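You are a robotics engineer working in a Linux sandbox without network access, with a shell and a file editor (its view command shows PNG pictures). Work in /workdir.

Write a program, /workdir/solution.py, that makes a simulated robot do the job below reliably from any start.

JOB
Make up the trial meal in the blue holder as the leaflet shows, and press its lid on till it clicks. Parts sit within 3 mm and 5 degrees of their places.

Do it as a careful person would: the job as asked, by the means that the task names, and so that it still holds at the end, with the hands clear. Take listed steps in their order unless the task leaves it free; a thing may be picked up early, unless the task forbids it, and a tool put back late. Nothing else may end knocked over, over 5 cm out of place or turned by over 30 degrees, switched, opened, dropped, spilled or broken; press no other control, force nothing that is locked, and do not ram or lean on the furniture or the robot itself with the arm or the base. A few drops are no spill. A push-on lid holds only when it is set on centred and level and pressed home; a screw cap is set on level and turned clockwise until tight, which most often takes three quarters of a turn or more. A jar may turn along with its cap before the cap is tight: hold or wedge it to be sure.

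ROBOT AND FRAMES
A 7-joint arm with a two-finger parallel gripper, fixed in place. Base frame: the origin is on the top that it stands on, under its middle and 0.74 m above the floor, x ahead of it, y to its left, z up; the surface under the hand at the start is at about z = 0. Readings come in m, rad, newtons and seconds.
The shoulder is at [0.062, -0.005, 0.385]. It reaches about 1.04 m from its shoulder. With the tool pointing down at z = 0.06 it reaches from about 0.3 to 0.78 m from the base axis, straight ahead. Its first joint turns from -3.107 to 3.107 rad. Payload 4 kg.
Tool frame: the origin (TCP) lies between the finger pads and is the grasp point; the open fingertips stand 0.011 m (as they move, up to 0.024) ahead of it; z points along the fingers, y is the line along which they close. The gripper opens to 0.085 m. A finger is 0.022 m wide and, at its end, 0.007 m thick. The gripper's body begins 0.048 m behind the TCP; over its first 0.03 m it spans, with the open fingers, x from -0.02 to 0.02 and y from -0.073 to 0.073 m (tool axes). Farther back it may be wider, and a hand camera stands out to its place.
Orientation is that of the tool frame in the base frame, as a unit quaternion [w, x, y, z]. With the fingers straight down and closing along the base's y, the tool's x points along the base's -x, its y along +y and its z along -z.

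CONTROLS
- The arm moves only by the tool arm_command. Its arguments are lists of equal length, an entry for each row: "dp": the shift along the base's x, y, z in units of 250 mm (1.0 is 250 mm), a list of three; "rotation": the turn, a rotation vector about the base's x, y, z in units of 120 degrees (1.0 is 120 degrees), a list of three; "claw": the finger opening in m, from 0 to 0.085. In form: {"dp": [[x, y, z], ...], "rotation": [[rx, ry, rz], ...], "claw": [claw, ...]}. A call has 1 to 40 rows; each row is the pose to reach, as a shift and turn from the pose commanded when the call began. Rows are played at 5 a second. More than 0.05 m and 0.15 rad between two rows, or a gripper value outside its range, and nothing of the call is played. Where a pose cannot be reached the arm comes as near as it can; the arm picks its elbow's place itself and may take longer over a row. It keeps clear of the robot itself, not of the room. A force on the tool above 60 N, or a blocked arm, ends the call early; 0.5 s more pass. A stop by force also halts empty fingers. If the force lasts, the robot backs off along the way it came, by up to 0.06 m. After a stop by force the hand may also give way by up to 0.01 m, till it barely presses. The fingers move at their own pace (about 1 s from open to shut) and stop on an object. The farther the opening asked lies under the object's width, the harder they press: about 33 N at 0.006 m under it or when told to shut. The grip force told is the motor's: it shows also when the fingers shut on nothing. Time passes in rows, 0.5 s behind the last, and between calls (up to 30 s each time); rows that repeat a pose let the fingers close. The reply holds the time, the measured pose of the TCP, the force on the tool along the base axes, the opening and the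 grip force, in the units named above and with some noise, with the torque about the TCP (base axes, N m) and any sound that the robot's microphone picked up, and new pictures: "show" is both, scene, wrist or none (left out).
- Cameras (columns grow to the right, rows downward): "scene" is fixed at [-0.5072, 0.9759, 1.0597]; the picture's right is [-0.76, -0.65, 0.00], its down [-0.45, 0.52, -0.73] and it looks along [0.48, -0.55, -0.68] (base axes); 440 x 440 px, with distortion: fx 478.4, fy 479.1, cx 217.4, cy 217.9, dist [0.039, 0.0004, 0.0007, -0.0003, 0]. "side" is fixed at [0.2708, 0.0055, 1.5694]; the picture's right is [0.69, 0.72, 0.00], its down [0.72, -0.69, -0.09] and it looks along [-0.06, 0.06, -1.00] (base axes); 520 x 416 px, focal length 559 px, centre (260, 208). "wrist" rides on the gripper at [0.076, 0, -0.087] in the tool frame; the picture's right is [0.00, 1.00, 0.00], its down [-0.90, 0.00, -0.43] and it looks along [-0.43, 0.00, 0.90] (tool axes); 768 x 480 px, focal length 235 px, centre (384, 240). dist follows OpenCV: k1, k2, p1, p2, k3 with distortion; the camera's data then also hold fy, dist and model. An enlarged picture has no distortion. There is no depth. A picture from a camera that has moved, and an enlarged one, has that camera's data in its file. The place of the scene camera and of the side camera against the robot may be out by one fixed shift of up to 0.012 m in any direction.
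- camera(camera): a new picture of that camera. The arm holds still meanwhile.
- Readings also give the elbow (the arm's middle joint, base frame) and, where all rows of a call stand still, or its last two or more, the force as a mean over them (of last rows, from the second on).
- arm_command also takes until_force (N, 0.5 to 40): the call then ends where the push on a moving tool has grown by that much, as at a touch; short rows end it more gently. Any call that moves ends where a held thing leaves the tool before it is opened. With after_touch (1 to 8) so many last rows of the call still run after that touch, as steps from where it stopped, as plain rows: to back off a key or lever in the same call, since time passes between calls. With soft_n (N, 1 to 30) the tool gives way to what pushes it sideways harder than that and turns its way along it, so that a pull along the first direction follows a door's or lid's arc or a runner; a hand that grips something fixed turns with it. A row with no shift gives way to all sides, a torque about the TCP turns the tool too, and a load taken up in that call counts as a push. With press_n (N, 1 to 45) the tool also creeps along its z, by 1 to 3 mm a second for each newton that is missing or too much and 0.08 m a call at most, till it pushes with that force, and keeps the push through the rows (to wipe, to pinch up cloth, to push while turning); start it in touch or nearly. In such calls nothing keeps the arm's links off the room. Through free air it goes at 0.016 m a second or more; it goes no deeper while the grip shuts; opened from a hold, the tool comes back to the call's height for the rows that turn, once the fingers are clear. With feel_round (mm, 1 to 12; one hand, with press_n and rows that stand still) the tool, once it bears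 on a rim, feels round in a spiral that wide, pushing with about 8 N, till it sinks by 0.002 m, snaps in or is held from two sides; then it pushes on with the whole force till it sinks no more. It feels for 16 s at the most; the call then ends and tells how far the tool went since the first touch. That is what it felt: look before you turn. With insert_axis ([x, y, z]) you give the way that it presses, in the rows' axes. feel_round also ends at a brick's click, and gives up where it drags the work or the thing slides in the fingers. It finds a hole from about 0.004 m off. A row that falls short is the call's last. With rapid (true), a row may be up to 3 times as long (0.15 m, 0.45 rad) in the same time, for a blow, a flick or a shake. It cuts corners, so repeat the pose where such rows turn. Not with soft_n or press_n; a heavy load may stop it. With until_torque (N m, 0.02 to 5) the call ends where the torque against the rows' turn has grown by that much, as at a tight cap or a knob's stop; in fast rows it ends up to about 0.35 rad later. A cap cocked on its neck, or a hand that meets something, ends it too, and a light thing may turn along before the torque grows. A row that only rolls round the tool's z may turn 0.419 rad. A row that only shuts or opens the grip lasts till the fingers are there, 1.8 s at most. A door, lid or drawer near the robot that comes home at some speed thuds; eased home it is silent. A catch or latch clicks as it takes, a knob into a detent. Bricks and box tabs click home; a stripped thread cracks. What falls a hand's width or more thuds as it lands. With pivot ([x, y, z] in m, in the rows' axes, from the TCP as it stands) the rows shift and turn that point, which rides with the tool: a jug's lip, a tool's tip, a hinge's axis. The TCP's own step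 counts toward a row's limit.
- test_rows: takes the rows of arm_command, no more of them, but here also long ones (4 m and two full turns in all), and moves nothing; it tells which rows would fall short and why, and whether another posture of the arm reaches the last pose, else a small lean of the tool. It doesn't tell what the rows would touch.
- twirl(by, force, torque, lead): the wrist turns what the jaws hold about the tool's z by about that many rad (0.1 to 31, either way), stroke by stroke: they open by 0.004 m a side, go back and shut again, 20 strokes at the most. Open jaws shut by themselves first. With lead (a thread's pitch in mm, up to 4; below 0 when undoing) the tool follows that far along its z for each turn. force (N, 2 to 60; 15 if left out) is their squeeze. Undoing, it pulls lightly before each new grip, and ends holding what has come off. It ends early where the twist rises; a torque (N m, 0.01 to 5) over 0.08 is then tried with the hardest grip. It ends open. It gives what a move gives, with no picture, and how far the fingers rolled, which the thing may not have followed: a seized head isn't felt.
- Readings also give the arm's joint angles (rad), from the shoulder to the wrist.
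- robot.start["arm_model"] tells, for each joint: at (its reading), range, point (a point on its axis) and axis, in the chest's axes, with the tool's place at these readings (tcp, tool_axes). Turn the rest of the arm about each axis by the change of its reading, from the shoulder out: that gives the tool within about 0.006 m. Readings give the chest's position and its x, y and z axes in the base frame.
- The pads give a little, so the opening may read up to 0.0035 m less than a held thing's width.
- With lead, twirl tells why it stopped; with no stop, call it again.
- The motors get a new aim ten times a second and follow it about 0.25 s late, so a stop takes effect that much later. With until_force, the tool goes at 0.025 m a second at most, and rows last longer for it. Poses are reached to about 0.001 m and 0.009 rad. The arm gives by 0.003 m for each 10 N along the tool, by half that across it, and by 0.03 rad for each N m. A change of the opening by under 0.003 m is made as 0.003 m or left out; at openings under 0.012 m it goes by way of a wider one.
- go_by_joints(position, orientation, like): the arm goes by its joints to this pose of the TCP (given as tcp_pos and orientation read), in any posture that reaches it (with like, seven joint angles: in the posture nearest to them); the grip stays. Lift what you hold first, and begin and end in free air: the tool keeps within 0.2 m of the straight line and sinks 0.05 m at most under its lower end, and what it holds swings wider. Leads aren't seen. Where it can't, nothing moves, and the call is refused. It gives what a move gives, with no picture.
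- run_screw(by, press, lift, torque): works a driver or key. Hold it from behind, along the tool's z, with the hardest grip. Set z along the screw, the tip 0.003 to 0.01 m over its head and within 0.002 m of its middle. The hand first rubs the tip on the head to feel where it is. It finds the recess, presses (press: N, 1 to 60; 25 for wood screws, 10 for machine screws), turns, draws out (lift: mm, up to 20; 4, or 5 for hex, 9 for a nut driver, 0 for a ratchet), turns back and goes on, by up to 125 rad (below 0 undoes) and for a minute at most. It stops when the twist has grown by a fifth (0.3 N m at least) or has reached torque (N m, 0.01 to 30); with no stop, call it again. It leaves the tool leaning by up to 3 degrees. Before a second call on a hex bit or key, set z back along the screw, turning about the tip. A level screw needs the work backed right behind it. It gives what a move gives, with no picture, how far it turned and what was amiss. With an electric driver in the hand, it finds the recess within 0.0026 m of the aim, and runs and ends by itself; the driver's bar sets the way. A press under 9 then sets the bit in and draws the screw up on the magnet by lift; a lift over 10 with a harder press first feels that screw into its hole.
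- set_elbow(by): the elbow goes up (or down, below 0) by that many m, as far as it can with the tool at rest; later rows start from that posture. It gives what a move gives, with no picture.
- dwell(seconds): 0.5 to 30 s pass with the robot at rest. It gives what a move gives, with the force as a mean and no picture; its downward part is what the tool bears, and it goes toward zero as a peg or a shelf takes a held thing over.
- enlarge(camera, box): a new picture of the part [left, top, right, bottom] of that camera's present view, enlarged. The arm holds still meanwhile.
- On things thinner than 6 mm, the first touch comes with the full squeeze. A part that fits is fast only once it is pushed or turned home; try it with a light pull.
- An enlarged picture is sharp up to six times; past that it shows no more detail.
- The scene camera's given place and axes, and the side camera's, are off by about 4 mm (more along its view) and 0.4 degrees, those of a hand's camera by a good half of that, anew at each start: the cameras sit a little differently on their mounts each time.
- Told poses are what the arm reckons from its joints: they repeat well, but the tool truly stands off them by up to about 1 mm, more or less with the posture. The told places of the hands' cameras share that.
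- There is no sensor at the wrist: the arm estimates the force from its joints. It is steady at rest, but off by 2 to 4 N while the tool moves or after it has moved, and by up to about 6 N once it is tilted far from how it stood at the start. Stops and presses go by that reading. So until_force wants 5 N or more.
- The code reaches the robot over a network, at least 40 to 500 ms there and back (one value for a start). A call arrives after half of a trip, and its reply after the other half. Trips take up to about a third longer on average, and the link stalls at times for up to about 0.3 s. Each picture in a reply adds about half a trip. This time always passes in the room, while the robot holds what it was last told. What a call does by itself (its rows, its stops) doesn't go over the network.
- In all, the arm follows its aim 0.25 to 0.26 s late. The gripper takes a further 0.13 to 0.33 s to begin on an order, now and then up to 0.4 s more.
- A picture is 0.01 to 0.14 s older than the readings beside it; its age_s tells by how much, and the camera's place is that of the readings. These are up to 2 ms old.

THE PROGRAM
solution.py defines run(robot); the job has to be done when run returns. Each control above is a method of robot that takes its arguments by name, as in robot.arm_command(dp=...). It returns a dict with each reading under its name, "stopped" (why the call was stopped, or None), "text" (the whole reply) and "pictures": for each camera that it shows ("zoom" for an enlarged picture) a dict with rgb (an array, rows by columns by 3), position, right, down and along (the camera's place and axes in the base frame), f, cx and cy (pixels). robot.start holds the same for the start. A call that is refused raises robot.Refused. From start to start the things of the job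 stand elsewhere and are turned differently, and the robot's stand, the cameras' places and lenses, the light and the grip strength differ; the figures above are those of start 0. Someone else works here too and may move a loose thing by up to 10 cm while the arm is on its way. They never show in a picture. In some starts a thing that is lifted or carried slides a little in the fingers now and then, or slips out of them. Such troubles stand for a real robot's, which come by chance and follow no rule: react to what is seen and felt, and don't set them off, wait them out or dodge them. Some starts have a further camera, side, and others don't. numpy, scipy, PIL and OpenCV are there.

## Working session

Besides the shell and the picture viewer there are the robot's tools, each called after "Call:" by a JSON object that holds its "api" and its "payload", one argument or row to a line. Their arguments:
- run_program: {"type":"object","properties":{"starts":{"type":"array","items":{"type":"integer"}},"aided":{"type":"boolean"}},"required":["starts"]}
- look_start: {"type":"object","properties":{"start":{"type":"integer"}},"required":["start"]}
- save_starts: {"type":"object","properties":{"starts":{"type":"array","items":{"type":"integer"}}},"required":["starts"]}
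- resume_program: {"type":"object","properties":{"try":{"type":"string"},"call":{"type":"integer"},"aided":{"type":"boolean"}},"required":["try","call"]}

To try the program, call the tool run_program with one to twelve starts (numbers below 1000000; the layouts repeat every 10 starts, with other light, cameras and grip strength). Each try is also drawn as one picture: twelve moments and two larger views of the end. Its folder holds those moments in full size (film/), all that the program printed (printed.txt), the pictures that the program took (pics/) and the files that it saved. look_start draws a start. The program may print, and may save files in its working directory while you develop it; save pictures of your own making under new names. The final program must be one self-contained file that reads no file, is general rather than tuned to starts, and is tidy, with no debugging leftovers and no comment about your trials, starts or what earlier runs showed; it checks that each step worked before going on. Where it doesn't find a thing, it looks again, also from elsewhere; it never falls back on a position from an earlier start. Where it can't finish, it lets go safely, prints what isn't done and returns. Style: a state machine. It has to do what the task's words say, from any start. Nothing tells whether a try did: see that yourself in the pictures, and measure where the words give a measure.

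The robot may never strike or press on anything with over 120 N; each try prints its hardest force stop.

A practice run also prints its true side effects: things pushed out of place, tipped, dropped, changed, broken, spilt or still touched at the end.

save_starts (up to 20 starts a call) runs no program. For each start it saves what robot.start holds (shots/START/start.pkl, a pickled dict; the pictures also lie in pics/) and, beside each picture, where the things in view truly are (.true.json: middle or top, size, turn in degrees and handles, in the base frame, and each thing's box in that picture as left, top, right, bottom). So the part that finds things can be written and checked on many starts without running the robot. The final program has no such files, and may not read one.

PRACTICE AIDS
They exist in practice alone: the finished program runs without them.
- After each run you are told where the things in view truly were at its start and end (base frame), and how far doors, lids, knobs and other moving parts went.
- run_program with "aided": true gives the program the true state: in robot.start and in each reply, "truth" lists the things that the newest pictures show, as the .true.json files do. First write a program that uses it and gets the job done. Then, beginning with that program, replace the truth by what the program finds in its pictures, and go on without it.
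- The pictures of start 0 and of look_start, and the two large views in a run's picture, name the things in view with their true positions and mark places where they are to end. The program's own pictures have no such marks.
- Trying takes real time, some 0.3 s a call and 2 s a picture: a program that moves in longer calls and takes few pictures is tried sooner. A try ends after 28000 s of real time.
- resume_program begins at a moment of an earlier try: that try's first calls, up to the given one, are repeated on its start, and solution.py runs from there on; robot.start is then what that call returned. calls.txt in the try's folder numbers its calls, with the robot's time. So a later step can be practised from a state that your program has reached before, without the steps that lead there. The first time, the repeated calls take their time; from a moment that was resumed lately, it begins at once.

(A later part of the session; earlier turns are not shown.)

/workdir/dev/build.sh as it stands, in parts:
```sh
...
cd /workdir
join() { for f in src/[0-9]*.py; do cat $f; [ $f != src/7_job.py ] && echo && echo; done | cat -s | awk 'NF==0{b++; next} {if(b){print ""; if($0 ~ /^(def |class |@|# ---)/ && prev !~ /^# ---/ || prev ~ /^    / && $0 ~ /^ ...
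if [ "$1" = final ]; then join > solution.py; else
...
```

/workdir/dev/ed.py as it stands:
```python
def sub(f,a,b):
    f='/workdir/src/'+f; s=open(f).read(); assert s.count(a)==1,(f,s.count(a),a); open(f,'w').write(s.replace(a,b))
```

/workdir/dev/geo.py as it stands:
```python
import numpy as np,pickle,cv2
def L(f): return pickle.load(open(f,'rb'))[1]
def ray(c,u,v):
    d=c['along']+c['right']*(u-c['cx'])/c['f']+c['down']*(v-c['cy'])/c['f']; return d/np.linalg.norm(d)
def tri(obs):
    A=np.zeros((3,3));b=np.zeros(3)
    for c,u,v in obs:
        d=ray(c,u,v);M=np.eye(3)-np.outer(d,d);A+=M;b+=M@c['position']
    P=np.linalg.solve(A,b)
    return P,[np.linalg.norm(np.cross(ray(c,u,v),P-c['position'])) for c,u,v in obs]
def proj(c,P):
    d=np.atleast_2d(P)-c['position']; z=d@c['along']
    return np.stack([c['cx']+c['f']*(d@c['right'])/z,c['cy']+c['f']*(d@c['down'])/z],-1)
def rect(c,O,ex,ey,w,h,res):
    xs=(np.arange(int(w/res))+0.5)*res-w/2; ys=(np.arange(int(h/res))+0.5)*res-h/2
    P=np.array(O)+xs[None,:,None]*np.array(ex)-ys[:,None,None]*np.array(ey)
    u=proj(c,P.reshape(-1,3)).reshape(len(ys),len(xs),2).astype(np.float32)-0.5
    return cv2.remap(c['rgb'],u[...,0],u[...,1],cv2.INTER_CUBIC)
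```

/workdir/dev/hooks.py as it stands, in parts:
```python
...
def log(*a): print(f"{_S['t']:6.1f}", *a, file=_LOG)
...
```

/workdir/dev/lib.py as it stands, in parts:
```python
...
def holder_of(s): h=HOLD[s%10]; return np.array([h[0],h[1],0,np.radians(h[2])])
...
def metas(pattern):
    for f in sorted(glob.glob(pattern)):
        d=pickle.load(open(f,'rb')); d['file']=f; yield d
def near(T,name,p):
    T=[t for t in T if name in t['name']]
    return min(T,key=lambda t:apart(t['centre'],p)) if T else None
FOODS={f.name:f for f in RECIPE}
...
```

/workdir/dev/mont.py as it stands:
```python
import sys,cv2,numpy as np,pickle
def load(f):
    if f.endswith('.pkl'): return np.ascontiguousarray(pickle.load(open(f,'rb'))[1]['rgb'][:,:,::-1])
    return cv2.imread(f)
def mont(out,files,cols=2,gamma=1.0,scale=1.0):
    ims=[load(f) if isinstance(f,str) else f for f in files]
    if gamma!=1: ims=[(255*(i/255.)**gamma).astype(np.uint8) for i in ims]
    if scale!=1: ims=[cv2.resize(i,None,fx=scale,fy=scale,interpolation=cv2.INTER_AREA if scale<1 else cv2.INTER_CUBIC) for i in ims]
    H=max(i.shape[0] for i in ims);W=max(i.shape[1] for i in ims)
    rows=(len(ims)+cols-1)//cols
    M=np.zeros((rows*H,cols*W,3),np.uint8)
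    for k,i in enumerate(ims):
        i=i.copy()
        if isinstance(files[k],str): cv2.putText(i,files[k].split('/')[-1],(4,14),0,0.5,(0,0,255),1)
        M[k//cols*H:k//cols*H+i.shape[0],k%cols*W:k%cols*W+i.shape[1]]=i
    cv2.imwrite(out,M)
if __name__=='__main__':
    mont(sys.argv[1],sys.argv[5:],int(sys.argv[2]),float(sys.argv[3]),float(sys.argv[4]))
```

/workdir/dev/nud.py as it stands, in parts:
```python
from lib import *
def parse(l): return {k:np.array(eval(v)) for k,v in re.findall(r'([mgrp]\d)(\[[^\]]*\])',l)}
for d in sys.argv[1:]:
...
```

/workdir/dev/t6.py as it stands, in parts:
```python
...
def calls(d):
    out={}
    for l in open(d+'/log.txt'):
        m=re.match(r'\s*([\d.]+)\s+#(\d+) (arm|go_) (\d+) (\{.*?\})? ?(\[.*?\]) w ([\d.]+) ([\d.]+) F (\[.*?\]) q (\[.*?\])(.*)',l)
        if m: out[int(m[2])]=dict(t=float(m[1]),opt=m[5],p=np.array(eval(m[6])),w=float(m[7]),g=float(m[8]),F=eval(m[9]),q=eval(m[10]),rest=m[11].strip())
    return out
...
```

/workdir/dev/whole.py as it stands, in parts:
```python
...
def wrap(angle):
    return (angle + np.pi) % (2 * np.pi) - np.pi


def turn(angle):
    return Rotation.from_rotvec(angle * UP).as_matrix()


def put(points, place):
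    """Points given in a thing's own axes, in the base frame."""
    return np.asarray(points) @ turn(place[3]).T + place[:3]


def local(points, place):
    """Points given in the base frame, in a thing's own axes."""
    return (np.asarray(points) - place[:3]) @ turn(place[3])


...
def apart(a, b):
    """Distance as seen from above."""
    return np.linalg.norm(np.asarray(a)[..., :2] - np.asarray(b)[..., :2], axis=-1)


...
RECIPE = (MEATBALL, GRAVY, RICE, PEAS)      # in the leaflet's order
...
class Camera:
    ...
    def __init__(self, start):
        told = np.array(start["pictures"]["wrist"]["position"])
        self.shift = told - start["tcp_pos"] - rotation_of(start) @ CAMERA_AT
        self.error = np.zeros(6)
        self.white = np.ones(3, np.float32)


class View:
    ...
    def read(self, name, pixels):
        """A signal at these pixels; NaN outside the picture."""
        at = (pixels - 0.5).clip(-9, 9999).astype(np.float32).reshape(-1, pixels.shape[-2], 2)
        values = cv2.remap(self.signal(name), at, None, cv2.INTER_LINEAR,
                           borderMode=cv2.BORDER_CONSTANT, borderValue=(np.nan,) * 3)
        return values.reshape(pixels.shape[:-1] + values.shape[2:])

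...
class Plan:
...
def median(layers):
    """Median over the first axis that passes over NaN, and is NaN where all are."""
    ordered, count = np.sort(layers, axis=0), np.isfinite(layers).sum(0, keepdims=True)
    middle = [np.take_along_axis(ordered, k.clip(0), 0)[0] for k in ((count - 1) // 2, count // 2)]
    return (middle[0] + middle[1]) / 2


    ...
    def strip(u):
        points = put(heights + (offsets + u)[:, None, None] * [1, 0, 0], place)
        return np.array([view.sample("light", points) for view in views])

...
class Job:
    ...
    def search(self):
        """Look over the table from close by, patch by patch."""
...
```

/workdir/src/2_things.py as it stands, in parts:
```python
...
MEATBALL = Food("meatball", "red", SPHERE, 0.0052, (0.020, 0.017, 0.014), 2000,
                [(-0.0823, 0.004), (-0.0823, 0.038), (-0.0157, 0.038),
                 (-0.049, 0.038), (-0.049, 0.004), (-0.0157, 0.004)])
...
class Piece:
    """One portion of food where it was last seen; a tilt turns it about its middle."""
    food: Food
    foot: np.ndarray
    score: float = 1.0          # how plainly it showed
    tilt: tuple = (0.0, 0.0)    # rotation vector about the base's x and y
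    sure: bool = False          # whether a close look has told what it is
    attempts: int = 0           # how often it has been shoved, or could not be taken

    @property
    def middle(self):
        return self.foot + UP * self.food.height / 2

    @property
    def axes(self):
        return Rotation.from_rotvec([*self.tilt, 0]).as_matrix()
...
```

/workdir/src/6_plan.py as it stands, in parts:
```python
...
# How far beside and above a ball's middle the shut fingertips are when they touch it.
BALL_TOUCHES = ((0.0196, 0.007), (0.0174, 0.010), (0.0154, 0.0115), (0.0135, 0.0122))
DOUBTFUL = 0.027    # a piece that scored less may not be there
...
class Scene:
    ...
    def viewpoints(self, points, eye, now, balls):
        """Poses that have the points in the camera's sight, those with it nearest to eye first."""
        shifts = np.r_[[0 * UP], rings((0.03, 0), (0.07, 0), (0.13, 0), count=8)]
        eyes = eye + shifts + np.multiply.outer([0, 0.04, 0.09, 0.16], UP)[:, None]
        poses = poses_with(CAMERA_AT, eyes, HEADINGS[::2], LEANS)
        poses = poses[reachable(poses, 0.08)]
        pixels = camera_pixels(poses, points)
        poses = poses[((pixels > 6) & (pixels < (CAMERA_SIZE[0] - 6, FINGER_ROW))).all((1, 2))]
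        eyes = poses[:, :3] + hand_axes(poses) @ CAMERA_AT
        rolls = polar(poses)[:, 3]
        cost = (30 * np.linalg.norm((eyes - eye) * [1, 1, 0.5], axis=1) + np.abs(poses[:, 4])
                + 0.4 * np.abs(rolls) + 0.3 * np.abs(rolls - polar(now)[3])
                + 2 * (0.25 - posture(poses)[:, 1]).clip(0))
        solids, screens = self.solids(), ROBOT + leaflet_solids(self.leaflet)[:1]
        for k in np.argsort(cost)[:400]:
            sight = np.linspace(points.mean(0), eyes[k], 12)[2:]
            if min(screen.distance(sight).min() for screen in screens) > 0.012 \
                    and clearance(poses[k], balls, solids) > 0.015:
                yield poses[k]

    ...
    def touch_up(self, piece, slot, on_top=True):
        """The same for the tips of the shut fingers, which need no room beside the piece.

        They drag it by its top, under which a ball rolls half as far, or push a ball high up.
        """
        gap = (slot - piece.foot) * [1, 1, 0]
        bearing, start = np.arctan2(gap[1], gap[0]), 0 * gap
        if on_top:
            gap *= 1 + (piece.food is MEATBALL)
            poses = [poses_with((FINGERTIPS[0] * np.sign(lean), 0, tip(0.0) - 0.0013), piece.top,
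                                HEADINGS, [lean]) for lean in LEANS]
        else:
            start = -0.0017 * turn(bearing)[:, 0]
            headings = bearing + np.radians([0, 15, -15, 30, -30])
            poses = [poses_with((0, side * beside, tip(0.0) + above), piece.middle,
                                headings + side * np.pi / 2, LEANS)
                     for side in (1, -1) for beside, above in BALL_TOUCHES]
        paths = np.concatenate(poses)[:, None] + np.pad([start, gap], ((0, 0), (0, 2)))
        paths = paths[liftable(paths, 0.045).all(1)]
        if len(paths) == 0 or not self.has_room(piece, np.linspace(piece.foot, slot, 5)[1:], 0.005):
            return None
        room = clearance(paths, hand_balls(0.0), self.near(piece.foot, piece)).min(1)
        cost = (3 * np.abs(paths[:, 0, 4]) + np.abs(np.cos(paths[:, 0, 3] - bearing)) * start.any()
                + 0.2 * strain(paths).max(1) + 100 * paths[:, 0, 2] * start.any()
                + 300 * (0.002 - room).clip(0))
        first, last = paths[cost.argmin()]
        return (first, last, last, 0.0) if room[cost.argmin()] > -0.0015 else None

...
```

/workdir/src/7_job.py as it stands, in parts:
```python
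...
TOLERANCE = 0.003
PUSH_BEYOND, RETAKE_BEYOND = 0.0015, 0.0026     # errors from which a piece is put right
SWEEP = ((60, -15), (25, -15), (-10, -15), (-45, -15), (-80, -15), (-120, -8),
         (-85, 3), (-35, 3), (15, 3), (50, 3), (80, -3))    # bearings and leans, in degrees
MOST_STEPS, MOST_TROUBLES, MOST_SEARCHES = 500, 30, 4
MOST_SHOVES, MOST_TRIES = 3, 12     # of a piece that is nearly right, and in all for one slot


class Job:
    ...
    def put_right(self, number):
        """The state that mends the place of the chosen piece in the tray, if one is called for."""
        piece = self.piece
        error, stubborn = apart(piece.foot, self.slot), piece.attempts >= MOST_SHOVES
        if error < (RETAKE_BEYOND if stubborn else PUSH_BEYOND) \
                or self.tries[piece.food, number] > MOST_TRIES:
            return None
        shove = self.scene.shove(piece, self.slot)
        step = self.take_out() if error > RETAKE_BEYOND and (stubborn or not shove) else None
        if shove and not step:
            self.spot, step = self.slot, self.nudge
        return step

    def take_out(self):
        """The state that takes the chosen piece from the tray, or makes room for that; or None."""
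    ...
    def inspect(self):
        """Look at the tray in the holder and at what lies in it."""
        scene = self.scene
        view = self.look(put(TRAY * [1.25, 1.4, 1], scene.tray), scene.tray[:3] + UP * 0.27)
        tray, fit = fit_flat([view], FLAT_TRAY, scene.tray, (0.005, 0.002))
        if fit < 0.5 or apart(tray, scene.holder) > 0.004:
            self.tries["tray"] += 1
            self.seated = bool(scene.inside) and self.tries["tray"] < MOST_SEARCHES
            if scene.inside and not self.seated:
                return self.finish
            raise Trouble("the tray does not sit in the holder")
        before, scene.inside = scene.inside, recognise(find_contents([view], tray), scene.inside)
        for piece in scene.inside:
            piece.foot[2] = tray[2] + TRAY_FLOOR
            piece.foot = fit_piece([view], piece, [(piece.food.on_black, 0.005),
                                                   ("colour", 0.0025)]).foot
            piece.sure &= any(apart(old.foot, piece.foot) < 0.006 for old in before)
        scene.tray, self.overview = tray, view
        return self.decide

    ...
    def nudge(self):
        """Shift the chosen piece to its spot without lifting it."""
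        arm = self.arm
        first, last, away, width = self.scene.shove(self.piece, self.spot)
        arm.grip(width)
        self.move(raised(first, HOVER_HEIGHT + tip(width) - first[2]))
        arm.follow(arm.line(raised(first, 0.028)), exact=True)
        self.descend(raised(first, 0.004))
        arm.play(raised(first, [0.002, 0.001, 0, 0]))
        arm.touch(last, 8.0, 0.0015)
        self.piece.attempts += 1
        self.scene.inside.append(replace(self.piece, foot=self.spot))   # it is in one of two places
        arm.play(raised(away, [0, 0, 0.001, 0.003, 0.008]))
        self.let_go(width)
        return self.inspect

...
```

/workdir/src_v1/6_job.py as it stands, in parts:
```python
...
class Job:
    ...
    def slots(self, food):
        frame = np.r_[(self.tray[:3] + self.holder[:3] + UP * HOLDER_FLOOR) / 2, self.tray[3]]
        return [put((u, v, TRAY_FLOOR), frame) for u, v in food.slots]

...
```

```bash
cd /workdir/dev; cat > h3.py <<'E'
from lib import *
rows=[]
for d in sorted(glob.glob('/workdir/runs/03[3-9]_start*')+glob.glob('/workdir/runs/04*_start*')):
    if not os.path.exists(d+'/log.txt'): continue
    L=open(d+'/log.txt').read().split('\n'); M=list(metas(d+'/p*_inspect.pkl'))
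    if not M: continue
    ins=[(i,l) for i,l in enumerate(L) if re.match(r'\s*[\d.]+\s+inside ',l)]
    for i,l in enumerate(L):
        if 'STATE nudge' not in l or sys.argv[1] not in l: continue
        foot=np.array(re.findall(r'-?\d+\.\d*(?:e-?\d+)?',l.split('array')[1]),float)
        if foot[2]>0.0135: continue
        j=next((j for j in range(i+1,len(L)) if 'STATE' in L[j]),None)
        if j is None or 'inspect' not in L[j]: continue
        k=next((k for k in range(i,j) if "'until_force': 8.0" in L[k]),None)
        if k is None: continue
        pos=lambda s:np.array(eval(re.search(r'(\[[^\]]*\]) w',s).group(1)))
        a,b=pos(L[k-1]),pos(L[k]); w=float(re.search(r' w ([\d.]+)',L[k]).group(1))
        t1=float(L[j].split()[0]); m=next((m for m in M if m['t']>t1),None)
        if m is None or m['spot'] is None or m['slot'] is None or apart(m['spot'],m['slot'])>1e-4: continue
        l0=[x for n,x in ins if n<i][-1]; l1=next((x for n,x in ins if n>j),None)
        if l1 is None: continue
        f=FOODS[m['food']]; sl=int(apart(np.array(f.slots),local(m['slot'],m['tray'])).argmin()); key=f.name[0]+str(sl)
        g=lambda s:(lambda r:np.array(eval(r.group(1))) if r else None)(re.search(key+r'(\[[^\]]*\])',s))
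        e0,e1=g(l0),g(l1)
        if e0 is None or e1 is None: continue
        rel=(local(a,np.r_[foot,m['tray'][3]])*1000)
        rows.append((os.path.basename(d)[:3]+'/'+d.split('start')[1],float(l.split()[0]),key,w,rel,e0,e1,'stop' if 'stopped' in L[k] else ''))
pickle.dump(rows,open('h3.pkl','wb'))
def kind(r): return 'pad' if r[3]>0.01 else 'top' if r[4][2]>51 and np.hypot(*r[4][:2])<12 else 'edge' if r[4][2]<42.5 else 'high'
for K in ('pad','edge','high','top'):
    R=[r for r in rows if kind(r)==K]; print('==',K,len(R),'after: median',np.median([np.hypot(*r[6]) for r in R]).round(1) if R else '', 'n>1.5',sum(np.hypot(*r[6])>1.5 for r in R),'n>2.6',sum(np.hypot(*r[6])>2.6 for r in R))
    if K in sys.argv[2:]:
        for r in R:
            n=-r[5]/np.hypot(*r[5]); mv=r[6]-r[5]; print(' ',r[0],r[1],r[2],'rel',r[4].round().astype(int),'e0',r[5],f'want {np.hypot(*r[5]):.1f} got {mv@n:.1f} side {n[0]*mv[1]-n[1]*mv[0]:.1f}',r[7])
E
python3 h3.py meatball high top | cut -c1-120
```

```text
== pad 67 after: median 1.1 n>1.5 14 n>2.6 1
== edge 10 after: median 0.9 n>1.5 2 n>2.6 1
== high 77 after: median 1.3 n>1.5 22 n>2.6 6
  036/101 309.1 m2 rel [22 -1 46] e0 [1.8 0.2] want 1.8 got -0.3 side 0.3 
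  036/101 365.5 m2 rel [19  1 48] e0 [1.9 0.1] want 1.9 got -0.0 side -0.1 
  037/110 344.7 m0 rel [-2 15 51] e0 [-1.1  1.5] want 1.9 got 3.2 side -1.4 
  037/110 366.0 m0 rel [  1 -22  46] e0 [-0.4 -1.9] want 1.9 got 1.7 side 0.3 
  037/110 608.8 m2 rel [21 -1 46] e0 [1.6 0.7] want 1.7 got 1.3 side -0.0 
  037/110 629.4 m3 rel [15 -1 50] e0 [ 2.4 -0.1] want 2.4 got 3.4 side 0.0 
  037/111 310.9 m2 rel [21  1 46] e0 [ 1.6 -0.1] want 1.6 got 0.0 side -0.1 
  037/111 337.7 m2 rel [21  2 45] e0 [ 1.6 -0. ] want 1.6 got -0.1 side 0.1 
  037/111 363.0 m2 rel [21  0 45] e0 [ 1.7 -0.1] want 1.7 got 0.4 side 0.0 
  037/111 522.9 m3 rel [15  1 52] e0 [1.5 0.4] want 1.6 got 1.2 side 0.4 
  037/114 444.9 m2 rel [21 -5 46] e0 [ 1.7 -0.4] want 1.7 got 1.0 side 0.1 
  037/114 724.3 m4 rel [-12 -18  45] e0 [-0.9 -1.8] want 2.0 got 1.6 side 0.1 
  037/114 748.0 m5 rel [-14 -16  45] e0 [-0.8 -1.4] want 1.6 got 1.4 side -0.1 
  038/110 493.1 m3 rel [ -4 -15  51] e0 [-0.4 -1.5] want 1.6 got 3.0 side 0.1 
  038/112 402.3 m3 rel [15 -1 51] e0 [ 1.8 -0.1] want 1.8 got 1.5 side -0.1 
  038/112 617.2 m4 rel [-10  12  51] e0 [-2.2  2.6] want 3.4 got 0.1 side -0.9 
  038/112 645.7 m4 rel [-11  11  51] e0 [-2.8  1.9] want 3.4 got -0.1 side 0.4 
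  038/112 669.4 m4 rel [-10  12  51] e0 [-2.6  2.3] want 3.5 got 0.3 side 0.6 
  038/112 1347.5 m1 rel [  1 -15  51] e0 [-0.7 -1.4] want 1.6 got 2.4 side 0.4 
  038/112 1416.8 m2 rel [21 -3 46] e0 [2.  0.2] want 2.0 got 0.8 side -0.3 
  038/117 677.8 m3 rel [ 12 -10  51] e0 [ 1.  -1.2] want 1.6 got 2.1 side -0.1 
  038/117 699.3 m0 rel [10 11 52] e0 [1.5 0.5] want 1.6 got 1.9 side 0.4 
  038/118 176.7 m0 rel [  5 -21  45] e0 [ 0.6 -1.5] want 1.6 got 0.3 side -0.2 
  038/118 604.2 m2 rel [-14   3  51] e0 [-1.2  1. ] want 1.6 got 1.5 side -0.1 
  038/118 746.0 m5 rel [ -8 -20  46] e0 [-0.4 -1.5] want 1.6 got 0.0 side 0.0 
  038/118 768.4 m5 rel [ -7 -20  45] e0 [-0.4 -1.5] want 1.6 got 0.6 side 0.1 
  038/118 1018.1 m3 rel [-13 -10  50] e0 [-1.  -1.5] want 1.8 got 2.1 side 0.2 
  038/118 1041.6 m5 rel [-12 -19  45] e0 [-0.8 -1.3] want 1.5 got 0.1 side 0.1 
  038/118 1066.1 m4 rel [ -4 -21  46] e0 [-0.3 -1.5] want 1.5 got 0.1 side 0.2 
  039/111 312.6 m2 rel [21  0 46] e0 [ 3.  -0.4] want 3.0 got 1.0 side -0.4 
  039/111 337.6 m2 rel [19  0 49] e0 [2.1 0.1] want 2.1 got 0.1 side -0.1 
  039/111 356.5 m2 rel [21 -1 46] e0 [2.  0.2] want 2.0 got 0.1 side 0.2 
  039/111 506.2 m3 rel [15 -2 51] e0 [ 1.7 -0.3] want 1.7 got 1.3 side -0.2 
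  039/112 439.3 m3 rel [ -1 -21  45] e0 [ -0.6 -26.6] want 26.6 got 24.0 side 0.1 
  039/112 538.2 m0 rel [ 5 14 51] e0 [0.4 1.5] want 1.6 got 2.2 side 0.4 
  039/112 563.4 m4 rel [ -9 -19  45] e0 [-0.6 -1.4] want 1.5 got 1.4 side 0.4 
  039/113 506.7 m0 rel [15  1 51] e0 [1.5 0. ] want 1.5 got 0.7 side 0.2 
  039/118 162.3 m0 rel [  0 -21  46] e0 [-0.3 -2.2] want 2.2 got 0.6 side 0.3 
  039/118 188.7 m0 rel [ -1 -21  46] e0 [-0.5 -1.6] want 1.7 got -0.2 side -0.3 
  039/118 211.7 m0 rel [  2 -21  46] e0 [-0.3 -1.9] want 1.9 got 0.1 side 0.1 
  039/118 515.0 m4 rel [ -8 -20  45] e0 [-0.4 -1.5] want 1.6 got 0.0 side 0.2 
  039/118 537.6 m4 rel [-11 -19  46] e0 [-0.6 -1.4] want 1.5 got -0.1 side -0.0 
  039/118 559.9 m4 rel [-10 -19  46] e0 [-0.6 -1.5] want 1.6 got 1.0 side -0.1 
  039/118 623.5 m5 rel [ -2 -21  45] e0 [ 0.6 -1.7] want 1.8 got 0.5 side 0.0 
  039/118 682.8 m2 rel [  0 -15  51] e0 [-0.  -1.6] want 1.6 got 2.5 side 0.4 
  039/120 1075.1 m5 rel [ -5 -21  46] e0 [-0.2 -1.8] want 1.8 got 0.4 side 0.6 
  039/120 1383.5 m4 rel [ -9 -20  45] e0 [-1.  -1.1] want 1.5 got 1.0 side -0.3 
  039/120 1506.3 m5 rel [ -8 -20  45] e0 [-0.4 -1.5] want 1.6 got 0.6 side 0.2 
  039/124 673.8 m4 rel [ 2 16 51] e0 [0.3 1.5] want 1.5 got 0.1 side 0.1 
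  039/124 742.0 m5 rel [ -6 -20  45] e0 [ 0.5 -1.6] want 1.7 got 0.6 side 0.1 
  039/124 801.8 m2 rel [  3 -15  50] e0 [ 0.4 -2.1] want 2.1 got 3.4 side 0.6 
  039/124 869.9 m3 rel [  1 -15  50] e0 [ 0.7 -2.3] want 2.4 got 3.3 side -0.3 
  039/124 1009.8 m0 rel [ 11 -13  50] e0 [ 1.1 -1.1] want 1.6 got 1.6 side -0.1 
  039/124 1133.6 m0 rel [ 11 -16  49] e0 [ 1.2 -1.3] want 1.8 got 2.1 side -0.1 
  039/124 1190.4 m4 rel [ 9 12 51] e0 [0.6 1.5] want 1.6 got 0.1 side 0.0 
  039/124 1218.2 m4 rel [10 11 50] e0 [0.6 1.4] want 1.5 got 0.3 side -0.1 
  040/111 308.6 m2 rel [21 -3 46] e0 [ 2.1 -0.5] want 2.2 got 0.8 side 0.2 
  040/111 442.4 m3 rel [15 -2 50] e0 [ 2.  -0.4] want 2.0 got 1.7 side 0.1 
  040/125 890.3 m0 rel [  3 -21  46] e0 [-0.5 -1.4] want 1.5 got 1.2 side 0.1 
  040/126 592.4 m3 rel [-15   2  51] e0 [-1.4  0.6] want 1.5 got 2.4 side 0.2 
  040/126 1040.1 m2 rel [21  1 45] e0 [1.2 1. ] want 1.6 got 0.1 side -0.1 
  040/127 317.8 m2 rel [-12  -9  51] e0 [-28.1 -21.3] want 35.3 got 0.6 side 0.0 stop
  040/127 343.1 m2 rel [-14 -10  50] e0 [-27.6 -20.9] want 34.6 got 14.0 side -0.8 stop
  040/127 622.1 m4 rel [  8 -20  45] e0 [ 1.3 -0.7] want 1.5 got 1.3 side 0.5 
  043/125 1956.1 m4 rel [ -9 -18  46] e0 [-0.7 -1.4] want 1.6 got 1.4 side 0.1 
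  044/131 482.8 m3 rel [15 -2 51] e0 [ 1.7 -0.3] want 1.7 got 3.8 side 0.5 
  044/131 512.6 m3 rel [-16   0  51] e0 [-2.1 -0.1] want 2.1 got 2.7 side -0.1 
  044/132 521.3 m3 rel [-15  -9  50] e0 [-0.6 -1.5] want 1.6 got 2.3 side -0.3 
  044/133 472.7 m3 rel [14  2 51] e0 [1.2 0.9] want 1.5 got 2.2 side -0.4 
  044/134 527.7 m3 rel [  1 -15  51] e0 [ 0.5 -1.7] want 1.8 got 3.0 side 0.0 
  044/134 583.9 m5 rel [  0 -22  46] e0 [ 0.8 -1.9] want 2.1 got 1.8 side -0.6 
  044/134 1009.2 m2 rel [21 -3 45] e0 [ 2.2 -0.3] want 2.2 got 1.2 side 0.8 
  044/134 1029.4 m0 rel [  7 -18  48] e0 [ 1.3 -0.8] want 1.5 got 1.2 side -0.4 
  044/134 1243.0 m0 rel [  6 -17  49] e0 [ 1.5 -1. ] want 1.8 got 1.7 side -0.8 
  044/134 1271.9 m2 rel [21  0 45] e0 [2.  0.4] want 2.0 got 2.8 side 1.1 
  044/134 1340.5 m4 rel [ -1 -20  48] e0 [ 0.5 -2.6] want 2.6 got 2.0 side -0.5 
  044/136 461.3 m4 rel [ 11 -19  46] e0 [ 1.4 -0.9] want 1.7 got 0.4 side -0.1 
== top 25 after: median 1.3 n>1.5 11 n>2.6 0
  037/110 588.6 m3 rel [ 0  0 54] e0 [-4.8  0. ] want 4.8 got 7.3 side 0.1 
  037/111 238.8 m1 rel [ 0  0 54] e0 [1.  1.7] want 2.0 got 1.3 side -0.0 
  037/111 635.4 m1 rel [ 0  0 54] e0 [0.7 1.5] want 1.7 got 0.9 side -0.3 
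  037/115 944.7 m3 rel [ 0  0 54] e0 [1.4 1.4] want 2.0 got 0.0 side 0.0 
  037/115 968.6 m3 rel [ 0  0 54] e0 [1.4 1.4] want 2.0 got 0.2 side 0.1 
  038/110 471.4 m1 rel [ 0  0 53] e0 [0.9 1.2] want 1.5 got 0.5 side 0.4 
  038/110 561.6 m3 rel [ 0  0 54] e0 [0.6 1.5] want 1.6 got 0.0 side -0.1 
  038/116 253.9 m1 rel [ 0  0 54] e0 [-0.5  1.8] want 1.9 got 0.6 side -0.2 
  038/116 362.8 m1 rel [ 0  0 54] e0 [-0.6  1.4] want 1.5 got 1.2 side 0.2 
  038/117 649.2 m3 rel [ 0  0 54] e0 [-1.3  1.4] want 1.9 got 3.5 side -0.1 
  039/111 231.6 m1 rel [ 0  1 54] e0 [0.8 1.8] want 2.0 got 1.5 side -0.1 
  039/118 1228.4 m2 rel [ 4 -7 54] e0 [-0.5  1.5] want 1.6 got 0.3 side 0.1 
  039/120 407.1 m0 rel [ 0  1 54] e0 [-1.7 -0.5] want 1.8 got 2.4 side 0.2 
  039/124 893.6 m2 rel [ 4 -6 54] e0 [-0.9  1.4] want 1.7 got -0.3 side 0.3 
  039/124 920.4 m2 rel [ 4 -6 55] e0 [-0.8  1.8] want 2.0 got 0.3 side -0.1 
  039/124 947.8 m3 rel [ 0  0 54] e0 [-0.   1.7] want 1.7 got 0.1 side 0.0 
  040/111 231.5 m1 rel [ 0  0 54] e0 [1.  1.4] want 1.7 got 1.3 side 0.1 
  040/111 519.6 m1 rel [ 0  0 54] e0 [0.9 1.5] want 1.7 got 2.9 side -0.2 
  040/125 344.4 m1 rel [ 0  0 54] e0 [-0.5  1.4] want 1.5 got 0.4 side 0.1 
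  040/125 416.3 m1 rel [ 0  1 54] e0 [-0.5  1.5] want 1.6 got 0.0 side -0.3 
  044/132 544.7 m1 rel [ 0  0 54] e0 [0.2 1.5] want 1.5 got 1.4 side -0.3 
  044/133 910.5 m1 rel [ 0  1 54] e0 [-1.6  0.1] want 1.6 got 2.9 side -0.0 
  044/134 719.9 m3 rel [ 0  0 54] e0 [-0.5  1.7] want 1.8 got 3.3 side 0.7 
  044/134 1216.4 m1 rel [ 0  0 54] e0 [-1.4  1.1] want 1.8 got 3.5 side -0.2 
  044/135 354.9 m1 rel [ 0 -1 54] e0 [0.8 1.3] want 1.5 got 0.7 side -0.2 
```

```bash
cd /workdir/dev; cat > h4.py <<'E'
from lib import *
d=sys.argv[1]; L=open(d+'/log.txt').read().split('\n')
for m in list(metas(d+'/p*_inspect.pkl'))[int(sys.argv[2]):int(sys.argv[3])]:
    ls=[l for l in L if l.strip() and re.match(r'\s*[\d.]+ ',l) and abs(float(l.split()[0])-m['t'])<0.06]
    tr=next((l for l in ls if ' tray [' in l),''); line=next((l for l in ls if ' inside ' in l),'')
    q=[l for l in L if ' q [' in l and float(l.split()[0])<=m['t']][-1]
    eye=local(np.array(m['pic']['position']),m['holder'])*1000
    print(f"{m['t']:6.1f} eye",eye.round().astype(int),f"hd {np.degrees(wrap(m['pose'][3]-m['holder'][3])):.0f} ln {np.degrees(m['pose'][4]):.0f}",re.search(r'tray (\[.*?\] \S+)',tr).group(1),' '.join(re.findall(r'm[015]\[[^\]]*\]',line)).replace(', ',','),re.search(r'q (\[.*?\])',q).group(1).replace(' ',''))
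E
python3 h4.py ../runs/044_start134 8 22; grep -m1 holder ../runs/044_start134/log.txt | cut -c1-160
```

```text
 392.8 eye [  2   0 318] hd -90 ln 0 [ 0.4 -0.2] -0.2 m0[-0.0,1.0] m1[0.2,1.2] [0.3,0.27,-0.27,2.23,0.12,0.65,2.49]
 440.7 eye [  2  -1 319] hd -90 ln 0 [ 0.1 -0.2] -0.2 m0[-0.1,0.9] m1[0.0,1.2] [0.22,0.28,-0.38,2.23,0.17,0.65,2.44]
 487.7 eye [  1  -1 318] hd -90 ln 0 [-0.  -0.1] -0.2 m0[-0.1,1.0] m1[0.1,1.2] m5[0.4,-1.1] [0.19,0.29,-0.41,2.23,0.19,0.65,2.4]
 527.7 eye [-49  49 278] hd 90 ln 0 [0.4 1.9] -0.4 m0[0.9,-0.0] m1[0.9,-0.0] m5[0.7,-1.5] [1.46,0.34,0.69,2.44,-0.48,0.49,-0.37]
 555.0 eye [  2   1 317] hd -90 ln 0 [0.5 0.1] -0.2 m0[0.2,0.9] m1[0.2,0.9] m5[0.5,-0.8] [-0.35,0.56,-1.19,2.21,0.71,0.84,1.84]
 583.9 eye [-48  49 278] hd 90 ln 0 [0.3 1.7] -0.5 m0[0.7,-0.4] m1[1.3,-0.3] m5[0.8,-1.9] [1.52,0.35,0.77,2.44,-0.53,0.5,-0.3]
 613.5 eye [  3   1 318] hd -90 ln 0 [0.2 0.2] -0.2 m0[-0.0,1.1] m1[0.3,1.0] m5[0.6,0.0] [-0.3,0.48,-1.08,2.21,0.61,0.78,1.96]
 662.3 eye [-48  49 278] hd 90 ln 0 [0.3 1.7] -0.3 m0[0.9,0.1] m1[1.1,-0.0] m5[0.7,-0.6] [1.49,0.35,0.74,2.44,-0.52,0.49,-0.32]
 719.9 eye [  1   0 318] hd -90 ln 0 [ 0.2 -0.2] -0.2 m0[-0.1,1.0] m1[0.1,1.3] m5[0.5,-0.2] [0.2,0.29,-0.39,2.22,0.18,0.66,2.43]
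 749.0 eye [  1   0 319] hd -90 ln 0 [ 0.3 -0.4] -0.2 m0[0.0,0.9] m1[0.2,1.2] m5[0.6,-0.3] [0.19,0.29,-0.4,2.23,0.18,0.66,2.42]
 793.5 eye [-48  48 277] hd 90 ln 0 [0.6 1.6] -0.4 m0[1.1,-0.4] m1[0.8,-0.1] m5[0.9,-0.9] [1.5,0.35,0.74,2.44,-0.52,0.5,-0.32]
 835.3 eye [  1   1 368] hd 60 ln -6 [ 1.1 -0.1] -0.2 m0[0.6,1.1] m1[0.3,1.2] m5[1.1,-0.1] [1.43,-0.01,0.32,2.37,0.15,0.79,-1.74]
 866.8 eye [  2   0 318] hd -90 ln 0 [ 1.3 -1.1] 0.0 m0[0.5,0.4] m1[0.3,0.3] m5[1.0,-0.7] [-0.29,0.48,-1.08,2.22,0.62,0.78,1.94]
 959.8 eye [  1  -2 318] hd -90 ln 0 [ 1.4 -1.5] 0.0 m0[0.6,0.2] m1[0.1,0.7] m5[1.0,-0.9] [0.2,0.29,-0.4,2.23,0.18,0.66,2.41]
  74.1  holder [0.2398 0.1498 0.     4.7114] err [ 0.0005 -0.0017 -0.0019 -0.002   0.0025  0.0008] leaflet [0.4686 0.161  0.     4.8171] tray [0.3316 0.3493 0. 
```

```bash
cd /workdir/dev; cat > h5.py <<'E'
from lib import *
rows=[]
for d in sorted(glob.glob('/workdir/runs/03[7-9]_start*')+glob.glob('/workdir/runs/04[04]_start*')):
    L=open(d+'/log.txt').read().split('\n'); s=int(d.split('start')[1]); h=holder_of(s)
    T={round(float(l.split()[0]),1):l for l in L if re.match(r'\s*[\d.]+\s+tray \[',l)}; I={round(float(l.split()[0]),1):l for l in L if re.match(r'\s*[\d.]+\s+inside ',l)}
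    for m in metas(d+'/p*_inspect.pkl'):
        t=round(m['t'],1)
        if t not in T or t not in I or m['truth'] is None: continue
        tr=next((x for x in m['truth'] if 'tray' in x['name']),None)
        if tr is None: continue
        off=np.array(re.search(r'tray \[(.*?)\]',T[t]).group(1).split(),float)/1000; yaw=np.radians(float(re.search(r'tray \[.*?\] (\S+)',T[t]).group(1)))
        tray=np.r_[put(np.r_[off,0],m['holder']),m['holder'][3]+yaw]; frame=np.r_[put(np.r_[off/2,0],m['holder']),tray[3]]
        et=((tray[:3]-tr['centre'])@turn(h[3]))[:2]*1000; eh=((m['holder'][:3]-h[:3])@turn(h[3]))[:2]*1000
        eye=local(np.array(m['pic']['position']),m['holder'])*1000; P=[]
        for key,e in re.findall(r'([mgrp]\d)(\[[^\]]*\])',I[t]):
            f=next(f for f in RECIPE if f.name[0]==key[0]); p=put(np.r_[np.array(f.slots[int(key[1])])+np.array(eval(e))/1000,0],frame); q=near(m['truth'],f.name,p)
            if q and apart(q['centre'],p)<0.004 and np.hypot(*eval(e))<5: P.append((key,((p-q['centre'])@turn(h[3]))[:2]*1000))
        rows.append(dict(run=os.path.basename(d),s=s,eye=eye,hd=np.degrees(wrap(m['pose'][3]-h[3])),et=et,eh=eh,P=P,file=m['file'],yaw=np.degrees(wrap(tray[3]-h[3]))))
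pickle.dump(rows,open('h5.pkl','wb'))
rms=lambda a:np.sqrt((np.array(a)**2).mean(0)).round(2)
for name,R in (('central',[r for r in rows if np.hypot(*r['eye'][:2])<12]),('30',[r for r in rows if 12<np.hypot(*r['eye'][:2])<45]),('70',[r for r in rows if np.hypot(*r['eye'][:2])>45])):
    if not R: continue
    print(name,len(R),'tray mean',np.mean([r['et'] for r in R],0).round(2),'rms',rms([r['et'] for r in R]),'holder',rms([r['eh'] for r in R]),'yaw',rms([r['yaw'] for r in R]))
    for c in 'mgrp':
        A=[(e,e-r['et'],e-r['eh']) for r in R for k,e in r['P'] if k[0]==c]
        if A: print('  ',c,len(A),'abs mean',np.mean([a[0] for a in A],0).round(2),'rms',rms([a[0] for a in A]),'vs tray',rms([a[1] for a in A]),'vs holder',rms([a[2] for a in A]))
E
python3 h5.py
```

```text
central 522 tray mean [ 0.42 -0.  ] rms [0.79 0.56] holder [0.48 0.49] yaw 0.2
   m 2455 abs mean [0.14 0.  ] rms [0.69 0.73] vs tray [0.6 0.6] vs holder [0.53 0.54]
   g 760 abs mean [ 0.07 -0.13] rms [0.73 0.71] vs tray [0.6  0.51] vs holder [0.57 0.5 ]
   r 333 abs mean [ 0.35 -0.08] rms [0.69 0.53] vs tray [0.4  0.47] vs holder [0.62 0.43]
   p 262 abs mean [-0.01 -0.11] rms [0.77 0.64] vs tray [0.69 0.54] vs holder [0.67 0.52]
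30 338 tray mean [0.12 0.24] rms [0.67 0.53] holder [0.58 0.52] yaw 0.21
   m 1655 abs mean [0.21 0.36] rms [0.89 0.64] vs tray [0.53 0.52] vs holder [0.63 0.45]
   g 479 abs mean [0.16 0.14] rms [0.77 0.57] vs tray [0.4  0.54] vs holder [0.46 0.47]
   r 176 abs mean [ 0.87 -0.04] rms [1.45 0.39] vs tray [1.19 0.71] vs holder [1.32 0.58]
   p 62 abs mean [-0.04  0.3 ] rms [0.8  0.58] vs tray [0.69 0.48] vs holder [0.56 0.41]
70 25 tray mean [0.5  1.42] rms [0.58 1.45] holder [0.19 0.32] yaw 0.32
   m 100 abs mean [ 0.8  -0.42] rms [1.03 0.58] vs tray [0.76 1.93] vs holder [0.95 0.5 ]
   g 27 abs mean [ 0.49 -0.61] rms [0.61 0.72] vs tray [0.43 2.08] vs holder [0.52 0.52]
```

```bash
cd /workdir/dev; sed -i 's/^def kind(r):.*/HT=FOODS[[k for k in FOODS if sys.argv[1] in k][0]].height*1000\ndef kind(r): return "pad" if r[3]>0.01 else "top" if r[4][2]>HT+21 and np.hypot(*r[4][:2])<12 else "edge" if r[4][2]<42.5 else "high"/' h3.py; for f in gravy rice pea; do echo "#### $f"; python3 h3.py $f top | cut -c1-100 | awk '/^==/{print; next} {printf "%s(%s>%s) ", $3, $(NF-4), $(NF-2)} END{print ""}'; done; echo; python3 h3.py meatball pad | awk '/^==/{next} {printf "(%s>%s,%s) ", $(NF-4), $(NF-2), $NF} END{print ""}'
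```

```text
#### gravy
== pad 26 after: median 1.1 n>1.5 5 n>2.6 0
== edge 0 after: median  n>1.5 0 n>2.6 0
== high 0 after: median  n>1.5 0 n>2.6 0
== top 30 after: median 1.0 n>1.5 1 n>2.6 0
g1(1.6>1.2) g0(2.4>1.5) g0(1.7>1.2) g0(2.0>1.8) g1(2.1>3.1) g1(1.8>1.8) g2(2.4>2.3) g0(1.6>0.9) g0(1.6>0.8) g0(1.6>2.2) g1(1.7>1.6) g0(1.5>0.9) g2(1.7>3.1) g1(1.6>2.4) g0(1.8>1.0) g0(1.5>0.7) g2(1.7>1.3) g0(1.8>1.8) g0(1.6>0.4) g0(1.9>0.6) g0(1.9>1.3) g1(2.3>2.0) g1(1.5>1.0) g0(1.5>0.2) g0(1.7>1.4) g1(1.5>0.1) g1(1.6>1.3) g2(1.5>1.7) g0(1.7>1.0) g1(1.6>1.6) 
#### rice
== pad 0 after: median  n>1.5 0 n>2.6 0
== edge 0 after: median  n>1.5 0 n>2.6 0
== high 0 after: median  n>1.5 0 n>2.6 0
== top 9 after: median 0.7 n>1.5 2 n>2.6 2
r1(1.6>2.1) r0(4.8>7.9) r0(3.2>1.9) r0(1.6>1.6) r0(4.8>7.4) r0(2.7>2.8) r0(1.8>1.9) r0(1.6>1.4) r0(1.6>0.6) 
#### pea
== pad 30 after: median 0.8 n>1.5 0 n>2.6 0
== edge 11 after: median 1.0 n>1.5 1 n>2.6 0
== high 0 after: median  n>1.5 0 n>2.6 0
== top 10 after: median 0.6 n>1.5 0 n>2.6 0
p2(2.1>1.9) p2(1.7>0.7) p2(1.9>2.4) p1(1.7>1.5) p2(2.5>1.9) p1(1.6>2.8) p2(1.7>1.6) p2(1.6>0.7) p1(1.5>1.5) p2(2.0>1.7) 

(1.6>0.5,-0.1) (24.5>23.5,-1.7) (22.7>23.1,-1.5) (23.5>23.8,0.4) (19.2>18.7,-0.8) (23.3>22.5,-0.6) (1.7>0.7,-0.3) (2.4>2.0,1.1) (19.7>21.1,-1.4) (23.0>22.0,-1.0) (25.6>24.3,0.5) (23.3>22.0,1.2) (20.0>19.9,-1.8) (23.0>23.2,-1.2) (23.0>22.2,-0.5) (22.1>22.6,-1.8) (22.8>23.3,1.1) (23.2>24.0,0.5) (23.1>24.0,0.5) (1.7>0.1,-0.0) (23.6>22.3,1.8) (19.5>19.0,0.6) (24.3>22.1,1.5) (2.5>1.0,0.0) (24.7>23.9,-1.8) (19.7>19.7,-1.2) (23.0>22.3,0.7) (2.6>1.6,-0.1) (23.0>23.2,-1.1) (1.6>0.3,0.1) (24.1>24.3,-0.5) (23.7>23.7,0.1) (21.4>20.7,0.5) (23.8>23.7,0.5) (20.4>20.0,0.5) (25.3>24.7,2.1) (21.3>20.3,-0.1) (23.7>22.8,-1.4) (23.3>23.1,-1.4) (23.8>23.8,-1.3) (23.8>23.5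,-0.6) (24.3>24.0,0.6) (1.5>1.2,-0.2) (23.4>24.0,1.4) (22.9>22.4,0.4) (21.1>20.5,-0.3) (23.4>23.5,-0.6) (24.2>22.4,1.1) (2.1>1.6,0.1) (22.9>22.5,-0.8) (18.9>18.7,-1.4) (22.5>22.2,-0.6) (24.3>23.0,0.5) (1.9>1.4,-0.7) (22.0>22.6,-0.9) (23.5>24.2,-0.9) (24.1>23.4,-1.6) (2.0>1.2,-0.1) (2.2>2.0,-1.1) (20.9>20.0,-0.2) (22.8>22.3,-1.2) (1.5>1.1,0.6) (24.0>22.9,0.6) (2.1>2.0,0.2) (23.9>23.7,-0.9) (1.5>0.5,-0.2) (23.0>23.8,0.5) 
```

```bash
cd /workdir/dev; python3 - <<'E'
from ed import sub
sub('6_plan.py', "((0.0196, 0.007), (0.0174, 0.010), (0.0154, 0.0115), (0.0135, 0.0122))", "((0.0188, 0.007), (0.0169, 0.010), (0.0154, 0.0115), (0.014, 0.0122))")
sub('6_plan.py', '''They drag it by its top, under which a ball rolls half as far, or push a ball high up.''', '''They drag it by its top, under which a ball rolls and lags, or push a ball high up.''')
sub('6_plan.py', "gap *= 1 + (piece.food is MEATBALL)", "gap *= 1 + 0.5 * (piece.food is MEATBALL)")
sub('6_plan.py', "(eyes - eye) * [1, 1, 0.5]", "(eyes - eye) * [1.5, 1.5, 0.5]")
sub('7_job.py', '''PUSH_BEYOND, RETAKE_BEYOND = 0.0015, 0.0026     # errors from which a piece is put right
''', '''GOOD, FAIR, POOR = 0.0015, 0.0019, 0.0025       # errors of place, by the trouble that they are worth
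''')
sub('7_job.py', '''MOST_SHOVES, MOST_TRIES = 3, 12     # of a piece that is nearly right, and in all for one slot
''', '''MOST_SHOVES, MOST_TRIES = 3, 14     # without effect, and in all for one slot
''')
sub('7_job.py', '''        piece = self.piece
        error, stubborn = apart(piece.foot, self.slot), piece.attempts >= MOST_SHOVES
        if error < (RETAKE_BEYOND if stubborn else PUSH_BEYOND) \\
                or self.tries[piece.food, number] > MOST_TRIES:
            return None
        shove = self.scene.shove(piece, self.slot)
        step = self.take_out() if error > RETAKE_BEYOND and (stubborn or not shove) else None
        if shove and not step:
            self.spot, step = self.slot, self.nudge
        return step
''', '''        piece, tries = self.piece, self.tries[self.piece.food, number]
        error = apart(piece.foot, self.slot)
        if error < (GOOD if tries <= MOST_SHOVES else FAIR) or tries > MOST_TRIES:
            return None
        further = 0.0006 * min(piece.attempts, MOST_SHOVES)     # for one that has not followed
        aim = self.slot + (self.slot - piece.foot) * further / error
        shove, stuck = self.scene.shove(piece, aim), piece.attempts > MOST_SHOVES
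        step = self.take_out() if error > POOR and (stuck or not shove) else None
        if shove and not step:
            self.spot, step = aim, self.nudge
        return step
''')
sub('7_job.py', '''            piece.sure &= any(apart(old.foot, piece.foot) < 0.006 for old in before)
''', '''            old = min(before, key=lambda other: apart(other.foot, piece.foot), default=piece)
            piece.sure &= apart(old.foot, piece.foot) < 0.006
            piece.attempts = old.attempts * (apart(old.foot, piece.foot) < 0.012)
''')
sub('7_job.py', '''        self.scene.inside.append(replace(self.piece, foot=self.spot))   # it is in one of two places
''', '''        moved = replace(self.piece, foot=self.spot)
        if self.slot is not None and apart(self.spot, self.slot) < TOLERANCE:
            moved.attempts = 0
        self.scene.inside.append(moved)     # the next look tells which of the two it is
''')
sub('2_things.py', "# how often it has been shoved, or could not be taken", "# how often it has been shoved in vain, or could not be taken")
E
grep -n "PUSH_BEYOND\|RETAKE_BEYOND" ../src/*.py *.py | grep -v whole; sed -i 's/or apart(m\[.spot.\],m\[.slot.\])>1e-4/or apart(m["spot"],m["slot"])>0.003/' h3.py; cd ..; dev/build.sh; cd dev; timeout 400 python3 fake.py 4 5 2>&1 | tail -4 | cut -c1-200
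```

```text
final_032.py:1273:PUSH_BEYOND, RETAKE_BEYOND = 0.0015, 0.0026     # errors from which a piece is put right
final_032.py:1493:        if error < PUSH_BEYOND or self.tries[piece.food, number] > MOST_TRIES:
final_032.py:1497:        if error > RETAKE_BEYOND:
2061 solution.py
The meal is made up and closed.
4 14 rows 2367 calls 282 nudges 8 aside 0 m3/-6 m0/0 m3/4 m0/0 m2/4 m3/8 g0/12 g9/16 g10/8 r4/16 r2/8 p23/25 p0/20 p12/16 97s
The meal is made up and closed.
5 14 rows 2082 calls 256 nudges 6 aside 0 m7/-18 m0/-12 m3/-6 m0/-6 m3/0 m3/0 g1/8 g7/0 g9/0 r3/8 r2/0 p1/16 p1/4 p11/4 139s
```

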